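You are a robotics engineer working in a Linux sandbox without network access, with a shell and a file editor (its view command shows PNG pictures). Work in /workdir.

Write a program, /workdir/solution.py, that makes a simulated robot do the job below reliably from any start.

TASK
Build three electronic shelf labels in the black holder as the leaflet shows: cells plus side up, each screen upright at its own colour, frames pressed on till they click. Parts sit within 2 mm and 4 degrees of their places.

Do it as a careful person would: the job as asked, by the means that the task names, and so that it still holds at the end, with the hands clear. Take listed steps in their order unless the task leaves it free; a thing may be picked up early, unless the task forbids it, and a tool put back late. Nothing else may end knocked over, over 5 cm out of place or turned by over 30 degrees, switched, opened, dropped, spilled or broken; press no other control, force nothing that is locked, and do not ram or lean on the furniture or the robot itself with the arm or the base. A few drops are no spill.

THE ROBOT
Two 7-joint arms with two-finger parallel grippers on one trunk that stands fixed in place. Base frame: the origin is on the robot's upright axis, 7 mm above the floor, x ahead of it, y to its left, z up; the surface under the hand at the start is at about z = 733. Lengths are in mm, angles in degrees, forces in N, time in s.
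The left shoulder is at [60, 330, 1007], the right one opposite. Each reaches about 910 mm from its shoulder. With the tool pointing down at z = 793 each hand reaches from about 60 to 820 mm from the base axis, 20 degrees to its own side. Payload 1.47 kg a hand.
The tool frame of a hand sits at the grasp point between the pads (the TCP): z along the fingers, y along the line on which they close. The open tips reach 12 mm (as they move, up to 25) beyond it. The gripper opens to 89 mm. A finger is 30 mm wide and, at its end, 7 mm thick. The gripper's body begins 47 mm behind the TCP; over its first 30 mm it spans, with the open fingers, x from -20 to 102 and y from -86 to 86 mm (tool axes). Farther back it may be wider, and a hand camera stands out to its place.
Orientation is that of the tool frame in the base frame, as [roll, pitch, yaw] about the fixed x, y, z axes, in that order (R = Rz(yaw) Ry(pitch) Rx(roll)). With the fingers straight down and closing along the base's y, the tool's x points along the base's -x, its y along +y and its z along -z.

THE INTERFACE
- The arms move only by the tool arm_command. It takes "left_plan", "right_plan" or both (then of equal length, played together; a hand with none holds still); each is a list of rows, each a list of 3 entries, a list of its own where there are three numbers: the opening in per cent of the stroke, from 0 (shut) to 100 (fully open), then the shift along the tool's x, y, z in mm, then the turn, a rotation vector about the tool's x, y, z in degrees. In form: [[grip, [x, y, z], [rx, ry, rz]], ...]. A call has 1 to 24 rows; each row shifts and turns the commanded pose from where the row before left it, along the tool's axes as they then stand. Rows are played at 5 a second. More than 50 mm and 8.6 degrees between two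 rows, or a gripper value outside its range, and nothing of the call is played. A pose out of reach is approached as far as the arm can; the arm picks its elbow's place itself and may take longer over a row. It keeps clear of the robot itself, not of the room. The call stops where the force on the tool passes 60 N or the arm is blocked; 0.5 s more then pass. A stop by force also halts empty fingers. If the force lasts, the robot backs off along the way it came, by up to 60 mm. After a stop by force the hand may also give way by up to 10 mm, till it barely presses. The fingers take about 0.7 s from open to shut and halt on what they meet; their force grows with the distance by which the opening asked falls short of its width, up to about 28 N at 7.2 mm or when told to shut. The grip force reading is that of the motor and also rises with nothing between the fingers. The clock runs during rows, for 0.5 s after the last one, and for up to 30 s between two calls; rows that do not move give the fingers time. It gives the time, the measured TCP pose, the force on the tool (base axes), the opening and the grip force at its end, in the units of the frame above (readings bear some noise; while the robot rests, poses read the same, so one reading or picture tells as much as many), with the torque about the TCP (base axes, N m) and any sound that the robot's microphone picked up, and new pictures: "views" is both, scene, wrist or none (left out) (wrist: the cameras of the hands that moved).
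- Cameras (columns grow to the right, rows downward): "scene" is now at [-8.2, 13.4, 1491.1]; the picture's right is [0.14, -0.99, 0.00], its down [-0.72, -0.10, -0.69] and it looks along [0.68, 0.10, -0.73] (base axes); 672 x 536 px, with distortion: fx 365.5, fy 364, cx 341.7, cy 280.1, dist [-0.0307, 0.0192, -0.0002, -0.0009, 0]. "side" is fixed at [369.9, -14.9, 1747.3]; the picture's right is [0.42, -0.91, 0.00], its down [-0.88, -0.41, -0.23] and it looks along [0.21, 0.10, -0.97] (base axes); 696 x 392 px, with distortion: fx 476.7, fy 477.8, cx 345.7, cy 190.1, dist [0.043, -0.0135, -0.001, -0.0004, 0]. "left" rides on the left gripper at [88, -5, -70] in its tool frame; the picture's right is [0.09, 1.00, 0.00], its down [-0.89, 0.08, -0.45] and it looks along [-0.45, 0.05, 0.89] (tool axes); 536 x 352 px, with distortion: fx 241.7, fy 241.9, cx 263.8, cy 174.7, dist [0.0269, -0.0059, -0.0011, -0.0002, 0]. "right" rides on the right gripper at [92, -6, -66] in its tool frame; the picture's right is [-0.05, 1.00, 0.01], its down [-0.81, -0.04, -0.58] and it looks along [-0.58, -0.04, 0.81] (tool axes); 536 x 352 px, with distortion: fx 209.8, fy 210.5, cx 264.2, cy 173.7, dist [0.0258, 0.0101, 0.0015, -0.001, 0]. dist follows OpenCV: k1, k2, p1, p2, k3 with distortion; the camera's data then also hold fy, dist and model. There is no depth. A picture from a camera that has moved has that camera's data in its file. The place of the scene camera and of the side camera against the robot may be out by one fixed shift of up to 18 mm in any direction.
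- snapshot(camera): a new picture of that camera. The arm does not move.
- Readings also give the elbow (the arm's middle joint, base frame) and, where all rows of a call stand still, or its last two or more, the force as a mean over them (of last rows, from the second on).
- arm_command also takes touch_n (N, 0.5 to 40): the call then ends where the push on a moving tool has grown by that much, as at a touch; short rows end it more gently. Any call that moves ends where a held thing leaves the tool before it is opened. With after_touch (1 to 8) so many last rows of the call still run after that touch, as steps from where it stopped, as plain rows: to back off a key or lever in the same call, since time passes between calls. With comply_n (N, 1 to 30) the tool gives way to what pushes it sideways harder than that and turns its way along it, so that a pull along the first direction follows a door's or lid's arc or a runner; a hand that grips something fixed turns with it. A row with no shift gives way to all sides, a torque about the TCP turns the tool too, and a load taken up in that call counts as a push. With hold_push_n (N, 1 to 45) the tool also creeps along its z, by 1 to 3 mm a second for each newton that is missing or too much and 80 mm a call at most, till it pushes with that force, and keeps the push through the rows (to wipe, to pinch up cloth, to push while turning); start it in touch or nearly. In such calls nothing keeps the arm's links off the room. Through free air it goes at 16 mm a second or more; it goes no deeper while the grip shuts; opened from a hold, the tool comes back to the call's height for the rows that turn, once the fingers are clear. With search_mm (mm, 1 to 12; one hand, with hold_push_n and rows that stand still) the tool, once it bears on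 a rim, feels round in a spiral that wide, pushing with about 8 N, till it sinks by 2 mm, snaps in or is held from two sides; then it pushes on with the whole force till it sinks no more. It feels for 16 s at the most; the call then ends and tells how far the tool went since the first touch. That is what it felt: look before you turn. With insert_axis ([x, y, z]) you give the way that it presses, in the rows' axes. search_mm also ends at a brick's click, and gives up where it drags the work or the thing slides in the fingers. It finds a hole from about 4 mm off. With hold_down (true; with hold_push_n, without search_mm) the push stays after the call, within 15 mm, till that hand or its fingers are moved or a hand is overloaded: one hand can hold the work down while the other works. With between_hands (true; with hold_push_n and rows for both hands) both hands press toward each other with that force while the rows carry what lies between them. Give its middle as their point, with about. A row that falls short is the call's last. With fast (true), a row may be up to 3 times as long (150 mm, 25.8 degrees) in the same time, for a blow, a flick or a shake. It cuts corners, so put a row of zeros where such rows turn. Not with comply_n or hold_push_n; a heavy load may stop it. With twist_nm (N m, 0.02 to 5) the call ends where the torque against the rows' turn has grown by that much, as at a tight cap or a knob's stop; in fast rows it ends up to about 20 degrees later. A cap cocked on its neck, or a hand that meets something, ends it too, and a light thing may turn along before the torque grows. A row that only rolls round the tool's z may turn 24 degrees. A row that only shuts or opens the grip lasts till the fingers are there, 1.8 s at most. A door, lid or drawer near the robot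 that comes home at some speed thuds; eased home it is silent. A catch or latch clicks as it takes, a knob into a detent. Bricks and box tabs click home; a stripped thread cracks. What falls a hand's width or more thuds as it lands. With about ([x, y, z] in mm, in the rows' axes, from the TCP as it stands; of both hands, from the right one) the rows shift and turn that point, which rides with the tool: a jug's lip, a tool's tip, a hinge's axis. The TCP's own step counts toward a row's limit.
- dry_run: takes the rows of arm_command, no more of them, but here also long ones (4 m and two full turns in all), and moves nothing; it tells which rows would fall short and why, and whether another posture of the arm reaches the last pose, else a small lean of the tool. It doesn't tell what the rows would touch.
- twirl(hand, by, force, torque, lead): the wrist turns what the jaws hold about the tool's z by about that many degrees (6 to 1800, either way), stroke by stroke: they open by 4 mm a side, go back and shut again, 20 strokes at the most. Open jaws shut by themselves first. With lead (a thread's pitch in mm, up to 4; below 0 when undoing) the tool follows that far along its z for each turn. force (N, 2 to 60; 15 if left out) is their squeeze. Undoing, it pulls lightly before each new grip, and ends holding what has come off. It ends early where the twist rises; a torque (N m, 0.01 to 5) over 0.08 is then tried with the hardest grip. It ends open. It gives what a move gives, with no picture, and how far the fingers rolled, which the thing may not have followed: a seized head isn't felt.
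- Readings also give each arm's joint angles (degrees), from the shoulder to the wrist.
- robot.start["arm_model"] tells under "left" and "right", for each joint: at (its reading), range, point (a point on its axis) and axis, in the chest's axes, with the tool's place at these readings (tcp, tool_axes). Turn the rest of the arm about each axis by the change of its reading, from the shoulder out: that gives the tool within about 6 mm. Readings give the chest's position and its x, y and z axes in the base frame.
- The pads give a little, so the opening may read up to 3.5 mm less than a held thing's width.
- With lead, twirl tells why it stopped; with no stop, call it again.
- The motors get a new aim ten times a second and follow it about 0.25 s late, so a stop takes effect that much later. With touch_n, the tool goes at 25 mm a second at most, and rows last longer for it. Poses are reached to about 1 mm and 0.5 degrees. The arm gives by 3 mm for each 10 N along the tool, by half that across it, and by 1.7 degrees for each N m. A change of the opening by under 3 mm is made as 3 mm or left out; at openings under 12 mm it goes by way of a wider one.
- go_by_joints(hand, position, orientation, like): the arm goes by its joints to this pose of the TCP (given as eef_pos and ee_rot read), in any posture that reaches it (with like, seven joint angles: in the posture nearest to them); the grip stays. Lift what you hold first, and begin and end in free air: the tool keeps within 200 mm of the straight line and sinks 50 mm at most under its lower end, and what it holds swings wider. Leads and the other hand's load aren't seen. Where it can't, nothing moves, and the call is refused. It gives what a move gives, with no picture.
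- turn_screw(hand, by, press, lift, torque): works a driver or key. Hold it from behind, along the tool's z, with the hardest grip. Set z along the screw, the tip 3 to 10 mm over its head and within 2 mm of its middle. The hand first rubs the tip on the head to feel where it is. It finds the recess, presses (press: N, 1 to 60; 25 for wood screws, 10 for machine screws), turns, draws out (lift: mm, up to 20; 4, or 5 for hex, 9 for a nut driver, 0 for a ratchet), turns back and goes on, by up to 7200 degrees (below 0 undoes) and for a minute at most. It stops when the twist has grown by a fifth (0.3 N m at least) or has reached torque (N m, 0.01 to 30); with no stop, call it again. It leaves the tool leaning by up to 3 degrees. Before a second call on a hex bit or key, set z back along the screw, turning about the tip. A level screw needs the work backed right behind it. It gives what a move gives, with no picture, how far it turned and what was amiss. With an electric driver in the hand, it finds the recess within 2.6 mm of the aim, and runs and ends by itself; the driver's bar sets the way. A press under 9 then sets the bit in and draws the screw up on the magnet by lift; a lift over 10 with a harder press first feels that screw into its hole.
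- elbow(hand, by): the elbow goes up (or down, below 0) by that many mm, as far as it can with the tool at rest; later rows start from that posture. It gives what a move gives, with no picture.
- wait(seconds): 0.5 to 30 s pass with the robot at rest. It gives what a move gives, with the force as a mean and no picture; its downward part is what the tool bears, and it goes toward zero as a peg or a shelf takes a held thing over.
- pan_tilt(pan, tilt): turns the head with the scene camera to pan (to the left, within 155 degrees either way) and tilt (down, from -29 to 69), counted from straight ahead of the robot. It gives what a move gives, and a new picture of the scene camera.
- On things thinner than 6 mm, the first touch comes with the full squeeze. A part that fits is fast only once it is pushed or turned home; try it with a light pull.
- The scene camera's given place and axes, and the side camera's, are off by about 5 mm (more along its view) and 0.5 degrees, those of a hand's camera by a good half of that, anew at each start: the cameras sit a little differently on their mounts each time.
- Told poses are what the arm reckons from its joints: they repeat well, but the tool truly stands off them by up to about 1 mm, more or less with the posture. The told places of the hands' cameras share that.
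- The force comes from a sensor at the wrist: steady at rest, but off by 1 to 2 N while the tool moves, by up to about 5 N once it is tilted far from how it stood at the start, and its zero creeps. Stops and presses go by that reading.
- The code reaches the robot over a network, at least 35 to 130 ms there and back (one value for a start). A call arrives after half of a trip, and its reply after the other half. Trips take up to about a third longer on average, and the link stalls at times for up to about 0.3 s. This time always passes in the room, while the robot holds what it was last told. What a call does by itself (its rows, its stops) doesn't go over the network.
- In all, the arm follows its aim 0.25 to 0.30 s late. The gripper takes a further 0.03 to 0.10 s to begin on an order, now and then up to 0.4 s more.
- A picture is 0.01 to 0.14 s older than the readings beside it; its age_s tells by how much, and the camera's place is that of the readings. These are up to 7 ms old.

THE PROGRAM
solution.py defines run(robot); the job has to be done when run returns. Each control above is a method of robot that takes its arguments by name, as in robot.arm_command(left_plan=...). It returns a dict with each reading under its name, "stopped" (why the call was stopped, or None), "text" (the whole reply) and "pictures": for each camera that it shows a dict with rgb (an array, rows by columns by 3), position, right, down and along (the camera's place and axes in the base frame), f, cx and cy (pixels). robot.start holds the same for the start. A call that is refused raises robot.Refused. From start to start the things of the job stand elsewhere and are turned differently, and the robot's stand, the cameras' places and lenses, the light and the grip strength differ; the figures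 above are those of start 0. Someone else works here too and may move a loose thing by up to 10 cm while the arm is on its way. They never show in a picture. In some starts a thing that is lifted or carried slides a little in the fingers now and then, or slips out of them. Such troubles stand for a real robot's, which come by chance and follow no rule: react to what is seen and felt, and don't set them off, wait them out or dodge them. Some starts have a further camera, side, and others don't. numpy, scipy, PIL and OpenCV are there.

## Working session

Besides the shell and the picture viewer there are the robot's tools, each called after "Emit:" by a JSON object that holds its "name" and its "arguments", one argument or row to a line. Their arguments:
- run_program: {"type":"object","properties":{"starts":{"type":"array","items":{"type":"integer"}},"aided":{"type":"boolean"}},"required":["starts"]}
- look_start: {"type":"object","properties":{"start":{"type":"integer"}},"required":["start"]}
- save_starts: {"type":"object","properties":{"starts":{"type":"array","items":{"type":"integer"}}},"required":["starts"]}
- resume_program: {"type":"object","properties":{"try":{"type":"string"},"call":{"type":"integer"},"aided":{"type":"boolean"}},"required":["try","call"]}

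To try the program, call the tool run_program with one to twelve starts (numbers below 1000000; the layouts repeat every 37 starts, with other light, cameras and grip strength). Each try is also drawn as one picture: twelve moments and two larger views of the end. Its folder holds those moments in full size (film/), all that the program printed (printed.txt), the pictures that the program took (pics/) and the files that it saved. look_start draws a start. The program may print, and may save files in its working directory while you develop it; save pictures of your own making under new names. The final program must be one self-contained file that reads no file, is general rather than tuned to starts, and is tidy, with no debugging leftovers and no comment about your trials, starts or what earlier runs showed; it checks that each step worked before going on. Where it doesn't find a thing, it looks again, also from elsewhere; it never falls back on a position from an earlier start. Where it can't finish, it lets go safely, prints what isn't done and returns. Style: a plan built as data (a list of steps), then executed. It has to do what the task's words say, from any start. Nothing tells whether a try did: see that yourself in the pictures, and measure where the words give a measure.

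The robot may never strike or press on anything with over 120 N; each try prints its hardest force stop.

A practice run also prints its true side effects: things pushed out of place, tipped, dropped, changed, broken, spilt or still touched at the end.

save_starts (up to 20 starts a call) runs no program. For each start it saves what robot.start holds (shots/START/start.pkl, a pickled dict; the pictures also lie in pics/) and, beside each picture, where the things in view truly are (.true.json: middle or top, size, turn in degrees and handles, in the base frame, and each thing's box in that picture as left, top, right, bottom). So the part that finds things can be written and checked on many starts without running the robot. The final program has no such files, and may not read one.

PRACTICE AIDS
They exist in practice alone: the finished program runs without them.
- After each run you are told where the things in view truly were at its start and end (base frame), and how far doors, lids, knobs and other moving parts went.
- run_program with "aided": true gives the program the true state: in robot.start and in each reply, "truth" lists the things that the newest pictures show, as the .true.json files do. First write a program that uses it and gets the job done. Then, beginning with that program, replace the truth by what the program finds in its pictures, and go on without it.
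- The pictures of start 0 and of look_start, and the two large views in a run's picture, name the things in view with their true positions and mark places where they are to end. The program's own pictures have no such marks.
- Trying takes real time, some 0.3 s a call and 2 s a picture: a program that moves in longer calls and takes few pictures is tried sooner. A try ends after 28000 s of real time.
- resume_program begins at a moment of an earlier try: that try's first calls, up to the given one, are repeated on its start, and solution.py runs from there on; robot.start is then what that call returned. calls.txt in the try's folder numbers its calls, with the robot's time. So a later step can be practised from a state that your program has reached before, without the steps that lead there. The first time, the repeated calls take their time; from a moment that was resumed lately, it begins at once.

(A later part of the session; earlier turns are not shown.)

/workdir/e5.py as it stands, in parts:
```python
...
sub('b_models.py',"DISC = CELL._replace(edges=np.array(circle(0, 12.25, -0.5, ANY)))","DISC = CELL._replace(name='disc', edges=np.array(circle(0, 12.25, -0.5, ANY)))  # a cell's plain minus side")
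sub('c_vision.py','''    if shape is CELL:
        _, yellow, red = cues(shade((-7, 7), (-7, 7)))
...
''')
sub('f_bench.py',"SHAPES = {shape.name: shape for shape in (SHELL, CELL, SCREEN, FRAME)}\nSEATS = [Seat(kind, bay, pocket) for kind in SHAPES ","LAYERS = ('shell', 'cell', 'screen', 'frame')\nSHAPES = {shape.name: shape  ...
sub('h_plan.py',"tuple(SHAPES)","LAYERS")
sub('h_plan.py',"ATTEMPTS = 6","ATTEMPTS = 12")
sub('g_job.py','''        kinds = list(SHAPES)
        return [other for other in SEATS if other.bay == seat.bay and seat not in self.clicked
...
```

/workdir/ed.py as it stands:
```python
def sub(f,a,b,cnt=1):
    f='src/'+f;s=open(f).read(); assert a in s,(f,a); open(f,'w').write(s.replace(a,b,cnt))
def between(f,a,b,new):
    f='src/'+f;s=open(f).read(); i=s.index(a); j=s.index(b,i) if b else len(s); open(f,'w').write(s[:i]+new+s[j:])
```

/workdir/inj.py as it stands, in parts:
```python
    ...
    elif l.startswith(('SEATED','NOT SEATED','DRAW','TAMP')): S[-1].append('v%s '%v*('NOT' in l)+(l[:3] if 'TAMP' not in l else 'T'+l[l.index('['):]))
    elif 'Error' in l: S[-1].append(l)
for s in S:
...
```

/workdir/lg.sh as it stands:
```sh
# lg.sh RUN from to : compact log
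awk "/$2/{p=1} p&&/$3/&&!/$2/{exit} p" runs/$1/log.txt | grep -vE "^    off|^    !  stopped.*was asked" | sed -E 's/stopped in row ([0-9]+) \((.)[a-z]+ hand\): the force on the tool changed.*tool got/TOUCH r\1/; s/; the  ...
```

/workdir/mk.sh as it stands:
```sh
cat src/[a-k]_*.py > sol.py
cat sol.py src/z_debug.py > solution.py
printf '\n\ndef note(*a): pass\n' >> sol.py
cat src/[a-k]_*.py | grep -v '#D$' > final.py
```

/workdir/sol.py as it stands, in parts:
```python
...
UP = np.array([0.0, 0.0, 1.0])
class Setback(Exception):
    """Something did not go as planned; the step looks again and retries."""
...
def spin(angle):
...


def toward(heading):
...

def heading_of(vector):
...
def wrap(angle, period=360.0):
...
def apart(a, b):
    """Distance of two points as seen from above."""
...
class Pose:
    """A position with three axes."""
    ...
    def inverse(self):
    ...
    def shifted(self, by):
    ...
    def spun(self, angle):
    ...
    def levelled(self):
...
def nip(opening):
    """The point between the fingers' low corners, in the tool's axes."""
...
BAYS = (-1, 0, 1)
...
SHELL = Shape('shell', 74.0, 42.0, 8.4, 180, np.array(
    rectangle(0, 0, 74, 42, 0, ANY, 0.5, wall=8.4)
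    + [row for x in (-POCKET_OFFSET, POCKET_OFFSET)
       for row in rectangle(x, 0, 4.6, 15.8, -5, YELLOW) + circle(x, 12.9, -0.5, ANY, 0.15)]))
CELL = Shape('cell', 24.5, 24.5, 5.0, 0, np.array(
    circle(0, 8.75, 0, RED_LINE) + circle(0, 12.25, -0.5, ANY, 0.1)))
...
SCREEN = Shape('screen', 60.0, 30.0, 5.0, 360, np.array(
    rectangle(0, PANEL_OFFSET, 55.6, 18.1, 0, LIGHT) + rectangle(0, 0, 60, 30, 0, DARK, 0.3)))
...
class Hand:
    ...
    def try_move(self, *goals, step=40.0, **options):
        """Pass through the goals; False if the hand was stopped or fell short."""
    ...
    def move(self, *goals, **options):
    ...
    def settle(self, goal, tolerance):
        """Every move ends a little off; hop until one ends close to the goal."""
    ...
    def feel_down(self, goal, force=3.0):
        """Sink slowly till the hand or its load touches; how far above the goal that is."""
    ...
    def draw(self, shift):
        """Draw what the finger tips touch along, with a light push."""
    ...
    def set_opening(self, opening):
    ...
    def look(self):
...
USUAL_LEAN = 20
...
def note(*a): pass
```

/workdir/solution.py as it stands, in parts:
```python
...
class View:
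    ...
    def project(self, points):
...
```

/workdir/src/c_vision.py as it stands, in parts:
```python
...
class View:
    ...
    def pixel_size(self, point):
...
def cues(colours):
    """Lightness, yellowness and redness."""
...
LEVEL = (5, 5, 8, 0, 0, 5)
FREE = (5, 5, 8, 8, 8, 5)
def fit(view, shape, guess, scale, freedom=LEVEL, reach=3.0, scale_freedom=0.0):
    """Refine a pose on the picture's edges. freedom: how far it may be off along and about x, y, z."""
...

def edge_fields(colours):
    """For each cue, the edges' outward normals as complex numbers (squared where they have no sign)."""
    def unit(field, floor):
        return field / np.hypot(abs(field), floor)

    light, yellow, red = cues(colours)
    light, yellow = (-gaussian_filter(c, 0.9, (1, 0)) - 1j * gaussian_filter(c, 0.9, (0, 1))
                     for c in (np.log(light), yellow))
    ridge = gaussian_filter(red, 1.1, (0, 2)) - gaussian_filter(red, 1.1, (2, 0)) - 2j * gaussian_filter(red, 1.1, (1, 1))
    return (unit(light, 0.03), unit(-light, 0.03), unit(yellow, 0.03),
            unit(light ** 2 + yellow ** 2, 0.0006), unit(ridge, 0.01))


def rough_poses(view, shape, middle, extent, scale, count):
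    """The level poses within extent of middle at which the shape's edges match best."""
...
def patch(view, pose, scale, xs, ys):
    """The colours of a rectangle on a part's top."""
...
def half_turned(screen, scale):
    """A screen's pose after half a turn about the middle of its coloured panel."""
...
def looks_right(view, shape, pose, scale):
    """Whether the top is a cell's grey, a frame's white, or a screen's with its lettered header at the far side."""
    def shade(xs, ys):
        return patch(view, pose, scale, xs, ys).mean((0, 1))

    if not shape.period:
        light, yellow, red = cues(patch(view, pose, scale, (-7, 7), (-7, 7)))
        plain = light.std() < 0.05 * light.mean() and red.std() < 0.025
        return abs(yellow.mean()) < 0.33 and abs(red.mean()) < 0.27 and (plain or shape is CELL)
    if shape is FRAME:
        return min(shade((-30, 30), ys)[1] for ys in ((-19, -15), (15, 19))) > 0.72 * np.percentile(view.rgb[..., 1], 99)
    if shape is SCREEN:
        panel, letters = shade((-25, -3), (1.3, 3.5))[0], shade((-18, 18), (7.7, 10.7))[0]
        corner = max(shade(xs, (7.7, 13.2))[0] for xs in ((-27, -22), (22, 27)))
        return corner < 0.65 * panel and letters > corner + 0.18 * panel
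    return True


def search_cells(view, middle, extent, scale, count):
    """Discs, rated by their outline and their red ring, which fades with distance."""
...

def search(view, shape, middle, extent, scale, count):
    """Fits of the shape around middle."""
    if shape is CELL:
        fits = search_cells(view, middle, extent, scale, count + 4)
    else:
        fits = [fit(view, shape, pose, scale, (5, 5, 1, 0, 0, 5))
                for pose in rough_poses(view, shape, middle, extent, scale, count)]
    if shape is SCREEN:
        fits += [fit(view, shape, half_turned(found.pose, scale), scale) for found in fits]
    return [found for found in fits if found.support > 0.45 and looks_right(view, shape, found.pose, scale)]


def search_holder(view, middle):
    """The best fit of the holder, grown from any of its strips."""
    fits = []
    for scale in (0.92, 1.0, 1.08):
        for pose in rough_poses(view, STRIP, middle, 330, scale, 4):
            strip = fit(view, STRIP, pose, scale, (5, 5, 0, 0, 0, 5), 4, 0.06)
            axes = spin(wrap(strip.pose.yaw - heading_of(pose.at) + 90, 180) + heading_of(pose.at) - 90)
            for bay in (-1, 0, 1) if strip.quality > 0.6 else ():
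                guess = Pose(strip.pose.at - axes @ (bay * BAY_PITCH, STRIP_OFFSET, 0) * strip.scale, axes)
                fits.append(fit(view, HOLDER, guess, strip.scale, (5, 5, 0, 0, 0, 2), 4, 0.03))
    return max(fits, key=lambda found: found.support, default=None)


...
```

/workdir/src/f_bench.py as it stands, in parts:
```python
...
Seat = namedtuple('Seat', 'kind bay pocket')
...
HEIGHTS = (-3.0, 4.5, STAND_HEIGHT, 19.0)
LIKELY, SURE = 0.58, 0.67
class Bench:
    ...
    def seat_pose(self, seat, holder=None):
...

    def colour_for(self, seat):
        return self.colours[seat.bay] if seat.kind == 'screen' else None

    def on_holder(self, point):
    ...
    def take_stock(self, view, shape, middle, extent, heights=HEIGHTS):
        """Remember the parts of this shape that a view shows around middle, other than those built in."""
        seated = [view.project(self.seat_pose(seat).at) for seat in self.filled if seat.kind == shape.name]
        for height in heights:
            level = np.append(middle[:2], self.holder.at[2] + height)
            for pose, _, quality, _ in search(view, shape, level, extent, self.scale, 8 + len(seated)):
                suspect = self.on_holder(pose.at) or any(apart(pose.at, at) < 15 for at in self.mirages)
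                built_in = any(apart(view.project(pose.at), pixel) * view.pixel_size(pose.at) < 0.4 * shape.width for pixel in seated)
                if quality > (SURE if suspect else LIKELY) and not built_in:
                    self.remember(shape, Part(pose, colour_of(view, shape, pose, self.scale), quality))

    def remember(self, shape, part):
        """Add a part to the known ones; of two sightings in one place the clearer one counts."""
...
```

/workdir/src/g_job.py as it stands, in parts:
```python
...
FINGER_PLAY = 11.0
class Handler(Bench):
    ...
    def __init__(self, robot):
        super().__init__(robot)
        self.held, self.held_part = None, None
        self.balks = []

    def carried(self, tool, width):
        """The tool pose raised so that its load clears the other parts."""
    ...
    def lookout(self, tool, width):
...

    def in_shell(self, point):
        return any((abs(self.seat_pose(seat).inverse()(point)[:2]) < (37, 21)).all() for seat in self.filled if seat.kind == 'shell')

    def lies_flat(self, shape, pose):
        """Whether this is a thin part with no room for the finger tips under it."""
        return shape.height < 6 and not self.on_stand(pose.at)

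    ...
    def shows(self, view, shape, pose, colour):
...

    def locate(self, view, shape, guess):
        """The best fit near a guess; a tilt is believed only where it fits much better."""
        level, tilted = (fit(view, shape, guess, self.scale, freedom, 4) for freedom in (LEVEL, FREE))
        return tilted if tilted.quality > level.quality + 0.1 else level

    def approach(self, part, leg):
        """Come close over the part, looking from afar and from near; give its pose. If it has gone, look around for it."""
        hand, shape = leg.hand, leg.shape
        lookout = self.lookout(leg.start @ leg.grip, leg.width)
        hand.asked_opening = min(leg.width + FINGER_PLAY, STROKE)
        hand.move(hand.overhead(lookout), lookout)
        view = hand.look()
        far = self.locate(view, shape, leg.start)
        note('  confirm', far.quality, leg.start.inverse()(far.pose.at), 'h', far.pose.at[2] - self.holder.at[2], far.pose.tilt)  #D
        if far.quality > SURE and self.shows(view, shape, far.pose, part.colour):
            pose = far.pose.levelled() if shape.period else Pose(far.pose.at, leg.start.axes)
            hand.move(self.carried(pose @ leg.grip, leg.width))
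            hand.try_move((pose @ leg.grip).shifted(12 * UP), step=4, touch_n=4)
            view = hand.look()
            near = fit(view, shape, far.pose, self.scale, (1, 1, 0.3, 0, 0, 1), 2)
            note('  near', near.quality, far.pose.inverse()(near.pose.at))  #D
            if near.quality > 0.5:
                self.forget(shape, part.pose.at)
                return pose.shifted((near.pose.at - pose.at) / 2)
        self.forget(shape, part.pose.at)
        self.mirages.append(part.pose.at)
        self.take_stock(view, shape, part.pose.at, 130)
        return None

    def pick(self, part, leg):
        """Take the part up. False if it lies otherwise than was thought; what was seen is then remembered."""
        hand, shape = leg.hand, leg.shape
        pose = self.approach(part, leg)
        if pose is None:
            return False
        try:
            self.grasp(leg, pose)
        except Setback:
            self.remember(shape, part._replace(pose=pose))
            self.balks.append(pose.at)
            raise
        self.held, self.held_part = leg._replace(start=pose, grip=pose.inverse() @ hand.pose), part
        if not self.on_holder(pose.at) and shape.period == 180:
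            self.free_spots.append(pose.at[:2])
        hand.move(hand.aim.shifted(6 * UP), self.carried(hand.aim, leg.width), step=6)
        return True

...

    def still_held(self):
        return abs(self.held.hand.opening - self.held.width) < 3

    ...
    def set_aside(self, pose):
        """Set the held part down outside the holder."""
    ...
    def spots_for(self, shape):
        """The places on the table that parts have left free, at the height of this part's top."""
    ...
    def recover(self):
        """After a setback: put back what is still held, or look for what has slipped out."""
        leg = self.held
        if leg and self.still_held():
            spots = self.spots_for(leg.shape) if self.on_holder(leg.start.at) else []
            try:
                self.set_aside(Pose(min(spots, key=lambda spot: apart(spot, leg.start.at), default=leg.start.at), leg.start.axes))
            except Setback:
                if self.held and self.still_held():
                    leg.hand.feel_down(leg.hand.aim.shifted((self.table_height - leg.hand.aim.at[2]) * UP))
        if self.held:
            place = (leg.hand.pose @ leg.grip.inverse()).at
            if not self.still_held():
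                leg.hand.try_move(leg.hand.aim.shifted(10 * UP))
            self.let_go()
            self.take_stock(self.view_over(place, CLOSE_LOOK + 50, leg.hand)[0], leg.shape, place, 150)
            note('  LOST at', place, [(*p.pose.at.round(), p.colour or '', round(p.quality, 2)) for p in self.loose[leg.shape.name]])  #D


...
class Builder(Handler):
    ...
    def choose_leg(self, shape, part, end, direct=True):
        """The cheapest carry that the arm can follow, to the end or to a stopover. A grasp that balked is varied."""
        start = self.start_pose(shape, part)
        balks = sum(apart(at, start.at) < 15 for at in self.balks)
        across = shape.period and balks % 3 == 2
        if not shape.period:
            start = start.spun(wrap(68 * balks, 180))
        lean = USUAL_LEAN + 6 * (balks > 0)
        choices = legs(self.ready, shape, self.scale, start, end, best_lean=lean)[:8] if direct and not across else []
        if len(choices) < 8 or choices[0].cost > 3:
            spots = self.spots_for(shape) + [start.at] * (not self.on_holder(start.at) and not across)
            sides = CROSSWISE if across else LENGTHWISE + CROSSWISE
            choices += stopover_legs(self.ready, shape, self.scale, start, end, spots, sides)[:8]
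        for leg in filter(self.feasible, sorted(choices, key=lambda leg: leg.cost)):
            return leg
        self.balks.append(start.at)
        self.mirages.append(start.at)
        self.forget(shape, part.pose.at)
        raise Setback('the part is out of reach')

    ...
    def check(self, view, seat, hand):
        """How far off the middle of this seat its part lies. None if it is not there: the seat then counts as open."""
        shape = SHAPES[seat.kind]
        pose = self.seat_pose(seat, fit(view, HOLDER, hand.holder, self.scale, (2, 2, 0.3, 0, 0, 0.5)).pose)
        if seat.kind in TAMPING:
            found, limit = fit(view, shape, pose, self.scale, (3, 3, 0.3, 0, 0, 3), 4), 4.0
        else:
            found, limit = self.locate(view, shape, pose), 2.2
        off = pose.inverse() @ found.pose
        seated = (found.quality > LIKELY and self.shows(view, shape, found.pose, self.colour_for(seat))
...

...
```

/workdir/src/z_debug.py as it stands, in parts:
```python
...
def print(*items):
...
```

```bash
cd /workdir; cat > e6.py <<'E'
from ed import *
sub('c_vision.py',"plain = light.std() < 0.05 * light.mean() and","plain = (light + np.flip(light)).std() < 0.09 * light.mean() and")
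sub('c_vision.py','''def edge_fields(colours):''','''def locate(view, shape, guess, scale):
    """The best fit near a guess; a tilt is believed only where it fits much better."""
    tilted = fit(view, shape, fit(view, shape, guess, scale, FREE, 4).pose, scale, FREE, 4)
    level = max((fit(view, shape, pose.levelled(), scale, LEVEL, 4) for pose in (guess, tilted.pose)),
                key=lambda found: found.quality)
    return tilted if tilted.quality > level.quality + 0.1 else level


def edge_fields(colours):''')
between('c_vision.py','def search(view','def search_holder','''def search(view, shape, middle, extent, scale, count, astray):
    """Fits of the shape around middle. A part that is astray may lie at any height or slant."""
    if shape is CELL:
        fits = search_cells(view, middle, extent, scale, count + 4)
    else:
        fits = [fit(view, shape, pose, scale, (5, 5, 1, 0, 0, 5))
                for pose in rough_poses(view, shape, middle, extent, scale, count)]
    if shape is SCREEN:
        fits += [fit(view, shape, half_turned(found.pose, scale), scale) for found in fits]
    if astray and shape.period:
        fits = [locate(view, shape, found.pose, scale) for found in fits if found.quality > 0.35]
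    return [found for found in fits if found.support > 0.45 and abs(found.pose.at[2] - middle[2]) < 15
            and looks_right(view, shape, found.pose, scale)]


def open_ways(view, point, scale):
    """The headings from a cell at this point, first those in which the bare table lies next to it."""
    def shades(colours):
        light, yellow, red = cues(colours)
        return np.stack([0.3 * np.log(light), yellow, red], -1)

    table = shades(np.median(view.rgb, (0, 1)))
    return sorted(range(0, 360, 20), key=lambda heading: np.mean(
        abs(shades(patch(view, Pose(point, spin(heading)), scale, (15, 45), (-10, 10))) - table)))


''')
sub('f_bench.py',"self.scale, 8 + len(seated)):","self.scale, 8 + len(seated), heights is HEIGHTS):")
sub('f_bench.py',"* view.pixel_size(pose.at) < 0.4 * shape.width for","* view.pixel_size(pose.at) < 0.18 * shape.length for")
sub('g_job.py',"        self.balks = []\n","        self.balks, self.jaw_heading = 0, 0.0\n")
between('g_job.py','    def in_shell(self','    def lies_flat','')
between('g_job.py','    def locate(self','    def approach','')
sub('g_job.py',"far = self.locate(view, shape, leg.start)","far = locate(view, shape, leg.start, self.scale)")
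sub('g_job.py',"self.locate(view, shape, pose), 2.2","locate(view, shape, pose, self.scale), 2.2")
sub('g_job.py',"""        if far.quality > SURE and self.shows(view, shape, far.pose, part.colour):
            pose = far.pose.levelled() if shape.period else""","""        built_in = any(np.linalg.norm(self.seat_pose(seat).at - far.pose.at) < 3.5 for seat in self.filled)
        if far.quality > SURE and self.shows(view, shape, far.pose, part.colour) and not built_in:
            pose = far.pose if shape.period else""")
between('g_job.py','''        try:
            self.grasp(leg, pose)''','    def still_held','''        if not self.grasp(leg, pose):
            self.balks, self.jaw_heading = self.balks + 1, pose.yaw + 68
            if self.balks % 2 and not shape.period and self.lies_flat(shape, pose):
                pose = self.dislodge(leg, pose)
            self.remember(shape, part._replace(pose=pose))
            raise Setback('the fingers did not catch the part')
        self.balks = 0
        self.held, self.held_part = leg._replace(start=pose, grip=pose.inverse() @ hand.pose), part
        if shape.period == 180 and not self.astray(pose):
            self.free_spots.append(pose.at[:2])
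        hand.move(hand.aim.shifted(6 * UP), self.carried(pose.levelled() @ leg.grip, leg.width), step=6)
        return True

    def grasp(self, leg, pose):
        """Lower the open fingers round the part, as far as they can go, and shut them; True if they hold it."""
        hand, take, normal = leg.hand, pose @ leg.grip, pose.axes[:, 2]
        flat = self.lies_flat(leg.shape, pose)
        if hand.try_move(take.shifted(10 * normal), take.shifted(-4 * flat * normal), step=1 if flat else 2, touch_n=3):
            hand.settle(take, 0.6)
        elif pose.inverse()(hand.pose(nip(leg.width)))[2] > -3:
            note('  met', pose.inverse()(hand.pose(nip(leg.width)))[2])  #D
            return False
        hand.set_opening(0)
        note('  grip', hand.opening - leg.width, hand.force, 'depth', pose.at[2] - hand.pose(nip(leg.width))[2])  #D
        caught = abs(hand.opening - leg.width) < 2.5
        if not caught:
            hand.set_opening(leg.width + FINGER_PLAY)
        return caught

    def dislodge(self, leg, pose):
        """Draw a cell that is hemmed in toward the open table, or to the middle of the shell it lies in; give its new pose."""
        hand, axes = leg.hand, leg.hand.aim.axes
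        hand.move(self.carried(hand.aim, leg.width), self.lookout(hand.aim, leg.width))
        shift = 22 * toward(open_ways(hand.look(), pose.at, self.scale)[self.balks // 2 % 6])
        for bay in BAYS:
            shell = self.seat_pose(Seat('shell', bay, 0), hand.holder)
            if (abs(shell.inverse()(pose.at)[:2]) < (SHELL.length / 2, SHELL.width / 2)).all():
                shift = (shell.at - pose.at) * (1, 1, 0)
        self.jaw_heading = self.holder.yaw if self.on_holder(pose.at) else heading_of(shift)
        note('  DISLODGE', shift)  #D
        tool = Pose(pose.at - axes @ nip(0), axes)
        hand.set_opening(0)
        hand.move(self.carried(tool, 0))
        hand.feel_down(tool.shifted(-4 * UP), 2)
        hand.draw(shift)
        return pose.shifted(shift)

''')
sub('g_job.py','''    def lies_flat(self''','''    def astray(self, pose):
        return self.on_holder(pose.at) or pose.tilt > 5

    def lies_flat(self''')
sub('g_job.py','''            spots = self.spots_for(leg.shape) if self.on_holder(leg.start.at) else []
            try:
                self.set_aside(Pose(min(spots, key=lambda spot: apart(spot, leg.start.at), default=leg.start.at), leg.start.axes))
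''','''            spots = self.spots_for(leg.shape) if self.astray(leg.start) else []
            spot = min(spots, key=lambda spot: apart(spot, leg.start.at), default=leg.start.at)
            try:
                self.set_aside(Pose(spot, spin(leg.start.yaw)))
''')
sub('g_job.py','''        balks = sum(apart(at, start.at) < 15 for at in self.balks)
        across = shape.period and balks % 3 == 2
        if not shape.period:
            start = start.spun(wrap(68 * balks, 180))
        lean = USUAL_LEAN + 6 * (balks > 0)
''','''        across = shape.period and self.balks % 3 == 2
        if self.balks and not shape.period:
            start = start.spun(wrap(self.jaw_heading - start.yaw, 180))
        lean = USUAL_LEAN + 6 * (self.balks > 0)
''')
sub('g_job.py',"(not self.on_holder(start.at) and not across)","(not self.astray(start) and not across)")
sub('g_job.py',"        self.balks.append(start.at)\n","        self.balks, self.jaw_heading = self.balks + 1, start.yaw + 68\n")
E
python e6.py; sh mk.sh; grep -n "over_rim\|in_shell\|self.locate" src/*.py; grep -n "view 46\]\|view 50\]" runs/041_start25/log.txt; grep "^shell seen" runs/041_start25/log.txt | cut -c1-150
```

```text
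src/g_job.py:26:    def over_rim(self, hand, tool, width, gap):
src/g_job.py:393:            put = self.over_rim(hand, pose @ self.held.grip, width, 0.8)
138:  [view 46] view_over 390.20
157:  [view 50] approach 436.20
shell seen [(506.0, -311.0, '', 0.92), (452.0, 71.0, '', 0.89), (455.0, 187.0, '', 0.89)]
```

```bash
cd /workdir; python - <<'E'
from ed import *
sub('g_job.py',"""built_in = any(np.linalg.norm(self.seat_pose(seat).at - far.pose.at) < 3.5 for seat in self.filled)""","""built_in = any(np.linalg.norm(at - far.pose.at) < 4 for at in self.built_in(shape))""")
sub('f_bench.py',"""[view.project(self.seat_pose(seat).at) for seat in self.filled if seat.kind == shape.name]""","""[view.project(at) for at in self.built_in(shape)]""")
sub('f_bench.py',"""    def colour_for(self""","""    def built_in(self, shape):
        return [self.seat_pose(seat).at for seat in self.filled if seat.kind == shape.name]

    def colour_for(self""")
E
sed -i "s/    elif 'Error' in l/    elif l.startswith(('met','DISLODGE')): S[-1].append(l[:22])\n    elif 'Error' in l/; s/\[:22\])\$/[:22].replace('fingers did not catch ','!'))/" inj.py
sh mk.sh; cat exp/inject.py >> solution.py
```

```text
(no output)
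```

Emit:
{"name": "run_program", "arguments": {
  "starts": [22,25,29,34,35]
}}

```text
start 22: the program ran to its end; ended at 1597 s after 986 calls; force stops 0; side effects: none; picture: runs/042_start22/film.png
truly, at the start (base frame, mm): label back shell middle [364.0, -155.0, 741.0], turned 96.0 degrees; coin cell middle [671.0, 232.0, 753.0], turned 84.0 degrees; coin cell middle [497.0, -239.0, 753.0], turned 87.0 degrees; white price screen middle [541.0, 215.0, 753.0], turned -78.0 degrees; label back shell middle [448.0, 191.0, 741.0], turned -90.0 degrees; coin cell middle [727.0, 214.0, 753.0], turned 38.0 degrees; coin cell middle [554.0, -235.0, 753.0], turned -99.0 degrees; yellow price screen middle [504.0, 17.0, 753.0], turned 81.0 degrees; label back shell middle [470.0, -92.0, 741.0], turned 76.0 degrees; coin cell middle [784.0, 191.0, 753.0], turned 74.0 degrees; coin cell middle [615.0, -232.0, 753.0], turned -107.0 degrees; red price screen middle [523.0, 119.0, 753.0], turned -85.0 degrees; label front frame middle [380.0, -64.0, 739.0], turned 9.0 degrees; label front frame middle [487.0, 291.0, 739.0], turned 68.0 degrees; label front frame middle [415.0, 58.0, 739.0], turned 57.0 degrees; sign post middle [501.0, -326.0, 814.0], turned -92.0 degrees
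truly, at the end (base frame, mm): label back shell middle [651.0, 13.0, 750.0], turned 76.0 degrees; coin cell middle [594.0, -65.0, 757.0], turned -146.0 degrees; white price screen middle [674.0, 111.0, 756.0], turned -104.0 degrees; label back shell middle [626.0, -85.0, 750.0], turned -104.0 degrees; coin cell middle [630.0, -70.0, 750.0], turned 13.0 degrees; coin cell middle [671.0, 97.0, 750.0], turned 14.0 degrees; yellow price screen middle [650.0, 13.0, 756.0], turned -104.0 degrees; label back shell middle [674.0, 111.0, 750.0], turned 76.0 degrees; coin cell middle [678.0, 126.0, 750.0], turned 53.0 degrees; coin cell middle [647.0, -2.0, 750.0], turned -78.0 degrees; red price screen middle [488.0, 120.0, 742.0], turned -106.0 degrees; label front frame middle [651.0, 13.0, 758.0], turned 76.0 degrees; label front frame middle [487.0, 291.0, 739.0], turned 68.0 degrees; label front frame middle [674.0, 111.0, 758.0], turned 76.0 degrees; sign post middle [501.0, -326.0, 814.0], turned -92.0 degrees; white tile rail middle [430.0, -503.0, 742.0], turned -104.0 degrees
sh1 sh1 sh1 ce1 ce2 ce2 ce1 ce1 ceX sc1 sc1 fr1 fr1 fr0 fr0

start 25: the program ran to its end; ended at 2197 s after 1344 calls; force stops 2, the hardest at 65 N; side effects: none; picture: runs/042_start25/film.png
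truly, at the start (base frame, mm): label back shell middle [456.0, 186.0, 739.0], turned -97.0 degrees; coin cell middle [576.0, 190.0, 749.0], turned 83.0 degrees; coin cell middle [690.0, -288.0, 749.0], turned -108.0 degrees; white price screen middle [593.0, -37.0, 749.0], turned -63.0 degrees; label back shell middle [453.0, 72.0, 739.0], turned -84.0 degrees; coin cell middle [638.0, 185.0, 749.0], turned 88.0 degrees; coin cell middle [747.0, -292.0, 749.0], turned 99.0 degrees; yellow price screen middle [620.0, -133.0, 749.0], turned -88.0 degrees; label back shell middle [508.0, -311.0, 739.0], turned 77.0 degrees; coin cell middle [701.0, 185.0, 749.0], turned -88.0 degrees; coin cell middle [808.0, -292.0, 749.0], turned -55.0 degrees; red price screen middle [574.0, 75.0, 749.0], turned 88.0 degrees; label front frame middle [527.0, -135.0, 737.0], turned -59.0 degrees; label front frame middle [521.0, -36.0, 737.0], turned 95.0 degrees; label front frame middle [612.0, -260.0, 737.0], turned 96.0 degrees; cell board middle [638.0, 187.0, 739.0], turned -94.0 degrees
truly, at the end (base frame, mm): label back shell middle [697.0, 76.0, 747.0], turned -84.0 degrees; coin cell middle [611.0, -246.0, 739.0], turned 56.0 degrees; coin cell middle [509.0, -325.0, 739.0], turned -75.0 degrees; white price screen middle [698.0, 76.0, 752.0], turned -84.0 degrees; label back shell middle [612.0, -260.0, 739.0], turned -84.0 degrees; coin cell middle [696.0, 91.0, 747.0], turned 67.0 degrees; coin cell middle [614.0, -275.0, 739.0], turned 92.0 degrees; yellow price screen middle [612.0, -261.0, 744.0], turned -84.0 degrees; label back shell middle [508.0, -310.0, 739.0], turned 96.0 degrees; coin cell middle [506.0, -296.0, 739.0], turned -114.0 degrees; coin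 cell middle [699.0, 62.0, 747.0], turned -30.0 degrees; red price screen middle [508.0, -311.0, 744.0], turned -84.0 degrees; label front frame middle [612.0, -260.0, 746.0], turned -84.0 degrees; label front frame middle [697.0, 76.0, 754.0], turned 96.0 degrees; label front frame middle [508.0, -310.0, 746.0], turned 96.0 degrees; green header board middle [524.0, -510.0, 770.0], turned -82.0 degrees
sh1 sh1 sh1 ce1 ce7 ce1 ce1 ce2 ce1 sc1 sc1 sc1 fr1 fr1 fr1 fr0 frX frX

start 29: the program ran to its end; ended at 1316 s after 871 calls; force stops 0; side effects: none; picture: runs/042_start29/film.png
truly, at the start (base frame, mm): label back shell middle [471.0, 229.0, 737.0], turned -75.0 degrees; coin cell middle [605.0, 234.0, 747.0], turned -91.0 degrees; coin cell middle [580.0, -255.0, 747.0], turned -112.0 degrees; white price screen middle [543.0, 21.0, 748.0], turned 79.0 degrees; label back shell middle [446.0, 115.0, 737.0], turned -110.0 degrees; coin cell middle [663.0, 232.0, 747.0], turned -63.0 degrees; coin cell middle [633.0, -280.0, 747.0], turned 89.0 degrees; yellow price screen middle [555.0, 121.0, 748.0], turned -100.0 degrees; label back shell middle [454.0, 16.0, 737.0], turned -97.0 degrees; coin cell middle [715.0, 224.0, 747.0], turned -78.0 degrees; coin cell middle [683.0, -292.0, 747.0], turned -89.0 degrees; red price screen middle [542.0, -73.0, 748.0], turned 89.0 degrees; label front frame middle [403.0, -73.0, 735.0], turned 154.0 degrees; label front frame middle [330.0, -193.0, 735.0], turned 72.0 degrees; label front frame middle [464.0, -218.0, 735.0], turned -141.0 degrees; sign post middle [594.0, -356.0, 808.0], turned -105.0 degrees
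truly, at the end (base frame, mm): label back shell middle [613.0, -116.0, 744.0], turned -102.0 degrees; coin cell middle [613.0, 249.0, 744.0], turned -89.0 degrees; coin cell middle [616.0, -101.0, 745.0], turned -130.0 degrees; white price screen middle [652.0, 68.0, 750.0], turned -102.0 degrees; label back shell middle [633.0, -24.0, 744.0], turned -102.0 degrees; coin cell middle [649.0, 54.0, 745.0], turned -91.0 degrees; coin cell middle [630.0, -38.0, 745.0], turned 112.0 degrees; yellow price screen middle [632.0, -24.0, 750.0], turned -102.0 degrees; label back shell middle [652.0, 67.0, 744.0], turned -102.0 degrees; coin cell middle [655.0, 81.0, 745.0], turned -104.0 degrees; coin cell middle [636.0, -10.0, 745.0], turned -59.0 degrees; red price screen middle [541.0, -83.0, 748.0], turned 88.0 degrees; label front frame middle [633.0, -24.0, 752.0], turned 78.0 degrees; label front frame middle [495.0, -88.0, 739.0], turned 107.0 degrees; label front frame middle [652.0, 67.0, 752.0], turned -102.0 degrees; spacer sleeve middle [478.0, -417.0, 753.0], turned -95.0 degrees
sh1 sh1 sh1 ce1 ce1 ce1 ce1 ce2 ceX sc1 sc1 fr1 fr1 fr0 fr0

start 34: the program ran to its end; ended at 1972 s after 1187 calls; force stops 0; side effects: none; picture: runs/042_start34/film.png
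truly, at the start (base frame, mm): label back shell middle [465.0, 128.0, 755.0], turned -73.0 degrees; coin cell middle [600.0, 105.0, 766.0], turned -59.0 degrees; coin cell middle [649.0, -343.0, 766.0], turned 139.0 degrees; white price screen middle [546.0, 44.0, 768.0], turned 75.0 degrees; label back shell middle [437.0, 17.0, 755.0], turned -102.0 degrees; coin cell middle [652.0, 122.0, 766.0], turned -72.0 degrees; coin cell middle [703.0, -319.0, 766.0], turned 105.0 degrees; yellow price screen middle [515.0, -139.0, 768.0], turned -124.0 degrees; label back shell middle [428.0, -99.0, 755.0], turned -100.0 degrees; coin cell middle [702.0, 144.0, 766.0], turned 112.0 degrees; coin cell middle [748.0, -297.0, 766.0], turned -68.0 degrees; red price screen middle [527.0, -54.0, 768.0], turned 102.0 degrees; label front frame middle [425.0, -203.0, 753.0], turned 158.0 degrees; label front frame middle [451.0, -383.0, 753.0], turned -2.0 degrees; label front frame middle [576.0, -298.0, 753.0], turned 149.0 degrees; thumb nut middle [578.0, -384.0, 756.0], turned -93.0 degrees
truly, at the end (base frame, mm): label back shell middle [675.0, -189.0, 764.0], turned -91.0 degrees; coin cell middle [675.0, -173.0, 764.0], turned -126.0 degrees; coin cell middle [627.0, -366.0, 756.0], turned 146.0 degrees; white price screen middle [677.0, 14.0, 769.0], turned -91.0 degrees; label back shell middle [677.0, 13.0, 764.0], turned -91.0 degrees; coin cell middle [678.0, 28.0, 764.0], turned -163.0 degrees; coin cell middle [677.0, -2.0, 764.0], turned 132.0 degrees; yellow price screen middle [676.0, -88.0, 769.0], turned -91.0 degrees; label back shell middle [676.0, -87.0, 764.0], turned -91.0 degrees; coin cell middle [676.0, -103.0, 764.0], turned 100.0 degrees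; coin cell middle [677.0, -72.0, 764.0], turned -46.0 degrees; red price screen middle [526.0, -54.0, 768.0], turned 102.0 degrees; label front frame middle [677.0, 13.0, 771.0], turned -91.0 degrees; label front frame middle [451.0, -383.0, 753.0], turned -2.0 degrees; label front frame middle [676.0, -87.0, 771.0], turned 89.0 degrees; green header board middle [422.0, -522.0, 788.0], turned -98.0 degrees
sh1 sh1 sh1 ce4 ce1 ce1 ce3 ce6 ceX sc1 sc2 fr1 fr1 fr0 fr0

start 35: the program ran to its end; ended at 1345 s after 869 calls; force stops 0; side effects: none; picture: runs/042_start35/film.png
truly, at the start (base frame, mm): label back shell middle [538.0, 149.0, 747.0], turned -88.0 degrees; coin cell middle [679.0, 156.0, 758.0], turned -96.0 degrees; coin cell middle [633.0, -326.0, 758.0], turned 51.0 degrees; white price screen middle [587.0, -97.0, 760.0], turned 45.0 degrees; label back shell middle [466.0, 44.0, 747.0], turned -100.0 degrees; coin cell middle [732.0, 156.0, 758.0], turned -87.0 degrees; coin cell middle [691.0, -332.0, 758.0], turned -102.0 degrees; yellow price screen middle [556.0, -180.0, 760.0], turned 76.0 degrees; label back shell middle [466.0, -99.0, 747.0], turned -88.0 degrees; coin cell middle [793.0, 156.0, 758.0], turned 89.0 degrees; coin cell middle [744.0, -347.0, 758.0], turned -94.0 degrees; red price screen middle [629.0, -6.0, 760.0], turned -90.0 degrees; label front frame middle [441.0, -221.0, 746.0], turned -145.0 degrees; label front frame middle [410.0, -321.0, 746.0], turned -102.0 degrees; label front frame middle [515.0, -269.0, 746.0], turned -123.0 degrees; thumb nut middle [510.0, -363.0, 749.0], turned -76.0 degrees
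truly, at the end (base frame, mm): label back shell middle [690.0, -189.0, 755.0], turned -98.0 degrees; coin cell middle [720.0, 12.0, 756.0], turned -126.0 degrees; coin cell middle [703.0, -109.0, 756.0], turned 76.0 degrees; white price screen middle [718.0, -2.0, 761.0], turned -99.0 degrees; label back shell middle [718.0, -2.0, 755.0], turned -98.0 degrees; coin cell middle [692.0, -175.0, 756.0], turned -107.0 degrees; coin cell middle [706.0, -81.0, 756.0], turned -74.0 degrees; yellow price screen middle [704.0, -95.0, 761.0], turned -98.0 degrees; label back shell middle [704.0, -95.0, 755.0], turned -98.0 degrees; coin cell middle [716.0, -16.0, 756.0], turned 62.0 degrees; coin cell middle [736.0, -158.0, 749.0], turned -93.0 degrees; red price screen middle [629.0, -6.0, 760.0], turned -90.0 degrees; label front frame middle [718.0, -2.0, 763.0], turned -98.0 degrees; label front frame middle [493.0, -269.0, 751.0], turned -102.0 degrees; label front frame middle [517.0, -269.0, 746.0], turned -123.0 degrees; green header board middle [397.0, -500.0, 780.0], turned -101.0 degrees
sh1 sh1 sh1 ce1 ce1 ce1 ce1 ce2 ceX sc1 sc1 fr1 frX fr0
```

```bash
cd /workdir; sh lg.sh 042_start25 "fit a frame in label 2" "ZZZ" 125 | grep -E "bear|eased|snap|press|top|SEATED frame|>>|  !|down" | grep -v "TOUCH" | head -70
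```

```text
>> fit a frame in label 2: injected
 down [-0.15 -0.24 -0.74] [0.1 0.3 -0.5]
 bear 9 [0.5 0.1 -0.2] [-0.6 -0.5 10.8] 75.60
 bear 16 [0.5 0.1 -0.3] [0. -0.3 17.1] 75.60
 bear 22 [0.7 0.2 -1.2] [-1.9 -0.9 23. ] 75.60
 bear 28 [0.4 0.2 -2.1] [-0.2 0.2 27.6] 75.60
 eased [0.4 0.1 -1.9] [-0.5 0.8 0.2] 75.60
 SEATED frame 0.88 [0.66 1. -0.15] [0. 0. 0.02]
>> fit a frame in label 3: injected
 down [0.28 -0.17 -0.37] [-0.1 0.2 -0.3]
 bear 9 [0. -0.1 -0.2] [-0.2 -0.2 10. ] 75.60
 bear 16 [0. -0.1 -0.3] [-1.5 -0.8 17.8] 75.60
 bear 22 [0.1 0. -0.5] [-0.7 -1. 21.5] 75.60
 bear 28 [0. 0.1 -2.1] [-0.4 -0.9 26.6] 75.60
 eased [0. 0. -1.8] [0. 0.5 -0.3] 75.60
 SEATED frame 0.97 [0.21 1.03 -0.08] [0. 0. -0.01]
press frame 1 home 1650.20
 SEATED frame 0.89 [0.18 0.66 0.32] [0. 0. 0.16]
press frame 2 home 1661.40
 top right 58.20 62.00
 top gap 0.22
 press 27 [0.3 2. -1.4] [0.2 1.6 30.6] 60.90 [-137.4, 36.3, 144.4]
 ! stopped in row 3 (right hand): the held thing left the tool 1676.10
 top gap -0.08
 press 36 [0.8 0.5 -1.7] [-3.7 -0.3 42.8] 65.50 [-136.8, 37.1, 143.3]
 ! stopped in row 3 (right hand): the held thing left the tool 1688.90
 top gap 0.22
 ! stopped in row 5 (right hand): the arm was blocked 1699.00
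 press 44 [2.3 0.6 -0.4] [-2.9 0.1 5.1] 54.90 [-137.5, 38.5, 143.0]
 top gap 0.02
 ! stopped in row 5 (right hand): the arm was blocked 1712.70
 press 50 [0.5 0.9 -0.1] [-2.2 -0.5 3.6] 52.80 [-138.1, 39.3, 143.1]
 top gap -0.18
 ! stopped in row 5 (right hand): the force on the tool passed its limit at 64 N (the readings are from after the stop) 1723.
 press 55 [1.6 -1.5 -1.2] [0.9 -0.2 0.6] 68.20 [-138.8, 39.6, 142.6]
 SEATED frame 0.88 [0.28 0.52 -0.02] [0. 0. 0.06]
 down [0.01 -0.16 8.65] [-0.3 0.3 -0.2]
>> press frame 2 home: the frame did not click
press frame 2 home 1777.20
>> press frame 2 home: no such part is to be seen
press frame 2 home 1818.20
>> press frame 2 home: no such part is to be seen
press frame 2 home 1869.00
>> press frame 2 home: no such part is to be seen
press frame 3 home 1923.00
 top right 58.20 62.00
 top gap 0.12
 press 27 [0.9 1.1 -0.9] [5.3 0.7 26.2] 62.60 [-151.2, 38.4, 143.2]
 ! stopped in row 2 (right hand): the held thing left the tool 1959.80
 top gap 0.12
 press 36 [0.9 1.1 -1.6] [1. 0.8 39. ] 63.70 [-151.4, 39.1, 142.7]
 ! stopped in row 3 (right hand): the held thing left the tool 1971.40
 top gap 0.02
 ! stopped in row 4 (right hand): the arm was blocked 1981.20
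 press 44 [-0.4 2.7 0.1] [-1.1 0.1 1.6] 54.20 [-151.9, 40.2, 142.5]
 top gap -0.18
 ! stopped in row 5 (right hand): the arm was blocked 1992.70
 press 50 [1.3 1.5 -0.2] [0.7 0.7 0.1] 56.70 [-152.6, 41.1, 142.2]
 top gap 0.02
 ! stopped in row 5 (right hand): the force on the tool passed its limit at 65 N (the readings are from after the stop) 2003.
 press 55 [0.8 0.1 -0.8] [-0.2 -0.3 1.9] 64.00 [-153.0, 40.9, 141.5]
 SEATED frame 0.99 [-0.21 -0.01 -0.14] [0. 0. -0.04]
 down [0.2 0.27 9.51] [0.1 -0.5 -0.9]
>> press frame 3 home: the frame did not click
press frame 3 home 2060.10
>> press frame 3 home: no such part is to be seen
press frame 3 home 2097.60
>> press frame 3 home: no such part is to be seen
press frame 3 home 2146.50
>> press frame 3 home: no such part is to be seen
```

```bash
cd /workdir; grep -n "snap\|click" runs/042_start25/log.txt | cut -c1-120; sh lg.sh 042_start25 "fit a frame in label 1" "press frame 1" 135 | grep -v "view \|leg \|near\|LOST" | tail -62
```

```text
530:    ! snap None 1474.50
560:    ! snap stopped in row 15 (right hand): the force on the tool changed by as much as was asked; the commanded pose
602:    ! snap stopped in row 14 (right hand): the force on the tool changed by as much as was asked; the commanded pose
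649:>> press frame 2 home: the frame did not click
711:>> press frame 3 home: the frame did not click
fit a frame in label 1 1410.80
 confirm 0.95 [0.28 -1.21 -0.55] h -0.09 0.00
 grip 0.04 [0.6 -0.2 0.7] depth 5.68
 INJECT frame u 0.63 [635. 36. 774.]
>> fit a frame in label 1: injected
fit a frame in label 1 1444.90
 confirm 0.92 [0.02 0.1 -0.59] h -0.00 0.00
 grip 0.04 [0.4 0.1 0.5] depth 5.95
 in hand 0.72 [-0.68 -0.33 -0.27] [0.63 0.04 -0.05]
 SEATED screen 0.84 [0.44 -0.51 -0.08] [0. 0. -0.02]
 holder 0.96 [0.24 0.28 0.27] shell 0.55 [0.22 -0.02 -0.1 ] -0.01
 in hand 0.86 [-0.34 0.66 -0.46] [1.23 -0.16 0.06]
 down [0.44 -0.41 0.34] [0.7 0.4 2. ]
 ! snap None 1474.50
 bear 9 [-0.2 0. -1.2] [0.4 0.4 12. ] 75.60
 eased [-0.3 0. -1.1] [0.7 0. 1.8] 75.60
 SEATED frame 0.89 [0.15 0.58 0.52] [0. 0. 0.19]
fit a frame in label 2 1485.40
 confirm 0.92 [0.1 0.02 0.93] h -0.37 0.00
 grip 0.04 [0.2 0.4 0. ] depth 5.92
 INJECT frame u 0.36 [646. -182. 774.]
>> fit a frame in label 2: injected
fit a frame in label 2 1517.20
 confirm 0.95 [-0.74 0.26 -1.19] h -0.62 0.00
 grip 0.04 [0.1 0.2 -0.4] depth 4.81
 in hand 0.72 [-0.48 0.03 0.13] [1.64 -0.01 -0.16]
 SEATED screen 0.76 [0.8 -0.05 -0.08] [0. 0. 0.17]
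 holder 0.89 [0.16 0.13 0.36] shell 0.58 [0.26 0.17 -0.18] 0.01
 in hand 0.79 [-0.26 0.52 -0.29] [-1.97 -0.11 -0.14]
 ! snap TOUCH r15 1544.10
 down [-0.15 -0.24 -0.74] [0.1 0.3 -0.5]
 bear 9 [0.5 0.1 -0.2] [-0.6 -0.5 10.8] 75.60
 bear 16 [0.5 0.1 -0.3] [0. -0.3 17.1] 75.60
 bear 22 [0.7 0.2 -1.2] [-1.9 -0.9 23. ] 75.60
 bear 28 [0.4 0.2 -2.1] [-0.2 0.2 27.6] 75.60
 eased [0.4 0.1 -1.9] [-0.5 0.8 0.2] 75.60
 SEATED frame 0.88 [0.66 1. -0.15] [0. 0. 0.02]
fit a frame in label 3 1561.90
 confirm 0.69 [2.5 0.74 10.61] h 0.76 0.00
 confirm 0.97 [-0.06 0.36 0.06] h 6.93 21.11
 grip 0.04 [-0.7 0. -0.3] depth 3.62
 INJECT frame u 0.00 [652. -173. 774.]
>> fit a frame in label 3: injected
fit a frame in label 3 1609.00
 confirm 0.96 [-0.21 -0.32 -0.99] h 7.04 10.35
 grip 0.04 [0.6 0.4 -0.4] depth 4.75
 in hand 0.69 [-0.46 -0.65 0.76] [0.94 -0.01 -0.14]
 SEATED screen 0.80 [0.92 0.05 0.11] [0. 0. -0.04]
 holder 0.98 [0.05 0.41 0.43] shell 0.53 [0.37 0.53 -0.11] -0.04
 in hand 0.84 [-0.02 0.84 -0.96] [-0.48 -0.21 0.02]
 ! snap TOUCH r14 1635.80
 down [0.28 -0.17 -0.37] [-0.1 0.2 -0.3]
 bear 9 [0. -0.1 -0.2] [-0.2 -0.2 10. ] 75.60
 bear 16 [0. -0.1 -0.3] [-1.5 -0.8 17.8] 75.60
 bear 22 [0.1 0. -0.5] [-0.7 -1. 21.5] 75.60
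 bear 28 [0. 0.1 -2.1] [-0.4 -0.9 26.6] 75.60
 eased [0. 0. -1.8] [0. 0.5 -0.3] 75.60
 SEATED frame 0.97 [0.21 1.03 -0.08] [0. 0. -0.01]
```

```bash
cd /workdir; python - <<'E'
import re,glob
for r in sorted(glob.glob('runs/03[5-8]_*')+glob.glob('runs/04[12]_*')):
    try: L=open(r+'/log.txt').read().split('\n')
    except: continue
    out=[];snap=False
    for l in L:
        if '! snap' in l: snap=True
        m=re.match(r'\s+(bear|press) (\d+) \[(.*?)\] \[(.*?)\]',l)
        if l.startswith('  top gap'): out.append('g%.1f'%float(l.split()[-1]))
        if m and snap: out.append('%s%s*'%(m[1][0],m[2]));snap=False
        elif snap and 'snap' not in l and 'stopped' not in l: out.append('?*'+l.split()[0]);snap=False
    print(r[5:],' '.join(out))
E
```

```text
035_start7 
036_start7 g0.8 g1.0 p35* g0.8 g0.7 p35* g0.8 g2.6
036_start9 
037_start16 g0.8 p26* g1.1 g1.1 g1.2 p43* g0.9 g1.0 ?*[view
037_start21 g1.4 p26* g1.1 p26* g1.2 p26*
037_start28 g2.5 g2.4 g2.3 g2.3 g2.1 g2.3 g2.3
037_start33 g0.8 g0.9 p35* g0.7 g0.7 ?*[view g0.7 g0.8 g1.0 p43*
037_start7 g0.7 g1.1 p35* g0.9 g0.9 p35* g0.9 g0.9 p35*
037_start9 g1.3 g0.9 p35* g1.5 g1.2 p35* g1.3 g1.0 g1.3 p43*
038_start28 g2.2 g2.0 p36* g0.7 g0.8 p36* g0.5 g0.4 g0.2 p44*
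038_start48 b28* b22* b16*
038_start49 b9* b9* b9*
038_start52 g0.8 g0.9 p36* g1.2 g1.4 p36* g1.6 g1.3 p36*
038_start54 
038_start55 b16* b16* b9*
038_start56 b22* b28* b28*
038_start60 g1.5 g1.2 p36* g0.8 g1.0 p36* g0.9 g0.9 g0.8 p44*
038_start68 b28* g1.4 p27* g1.3 ?*[view
038_start69 b16* b16* g1.1 p27*
041_start22 b28* g1.1 p27*
041_start24 g-2.2 g-2.2 p36* g1.2 p27* g1.1 p27*
041_start25 
041_start26 b22*
041_start27 b9*
042_start22 b28* g1.2 g1.2 p36*
042_start25 b9* ?*down ?*down g0.2 g-0.1 g0.2 g0.0 g-0.2 g0.1 g0.1 g0.0 g-0.2 g0.0
042_start29 b22* g1.1 p27*
042_start34 g1.2 g1.2 p36* g1.4 g1.2 p36*
042_start35 b9*
```

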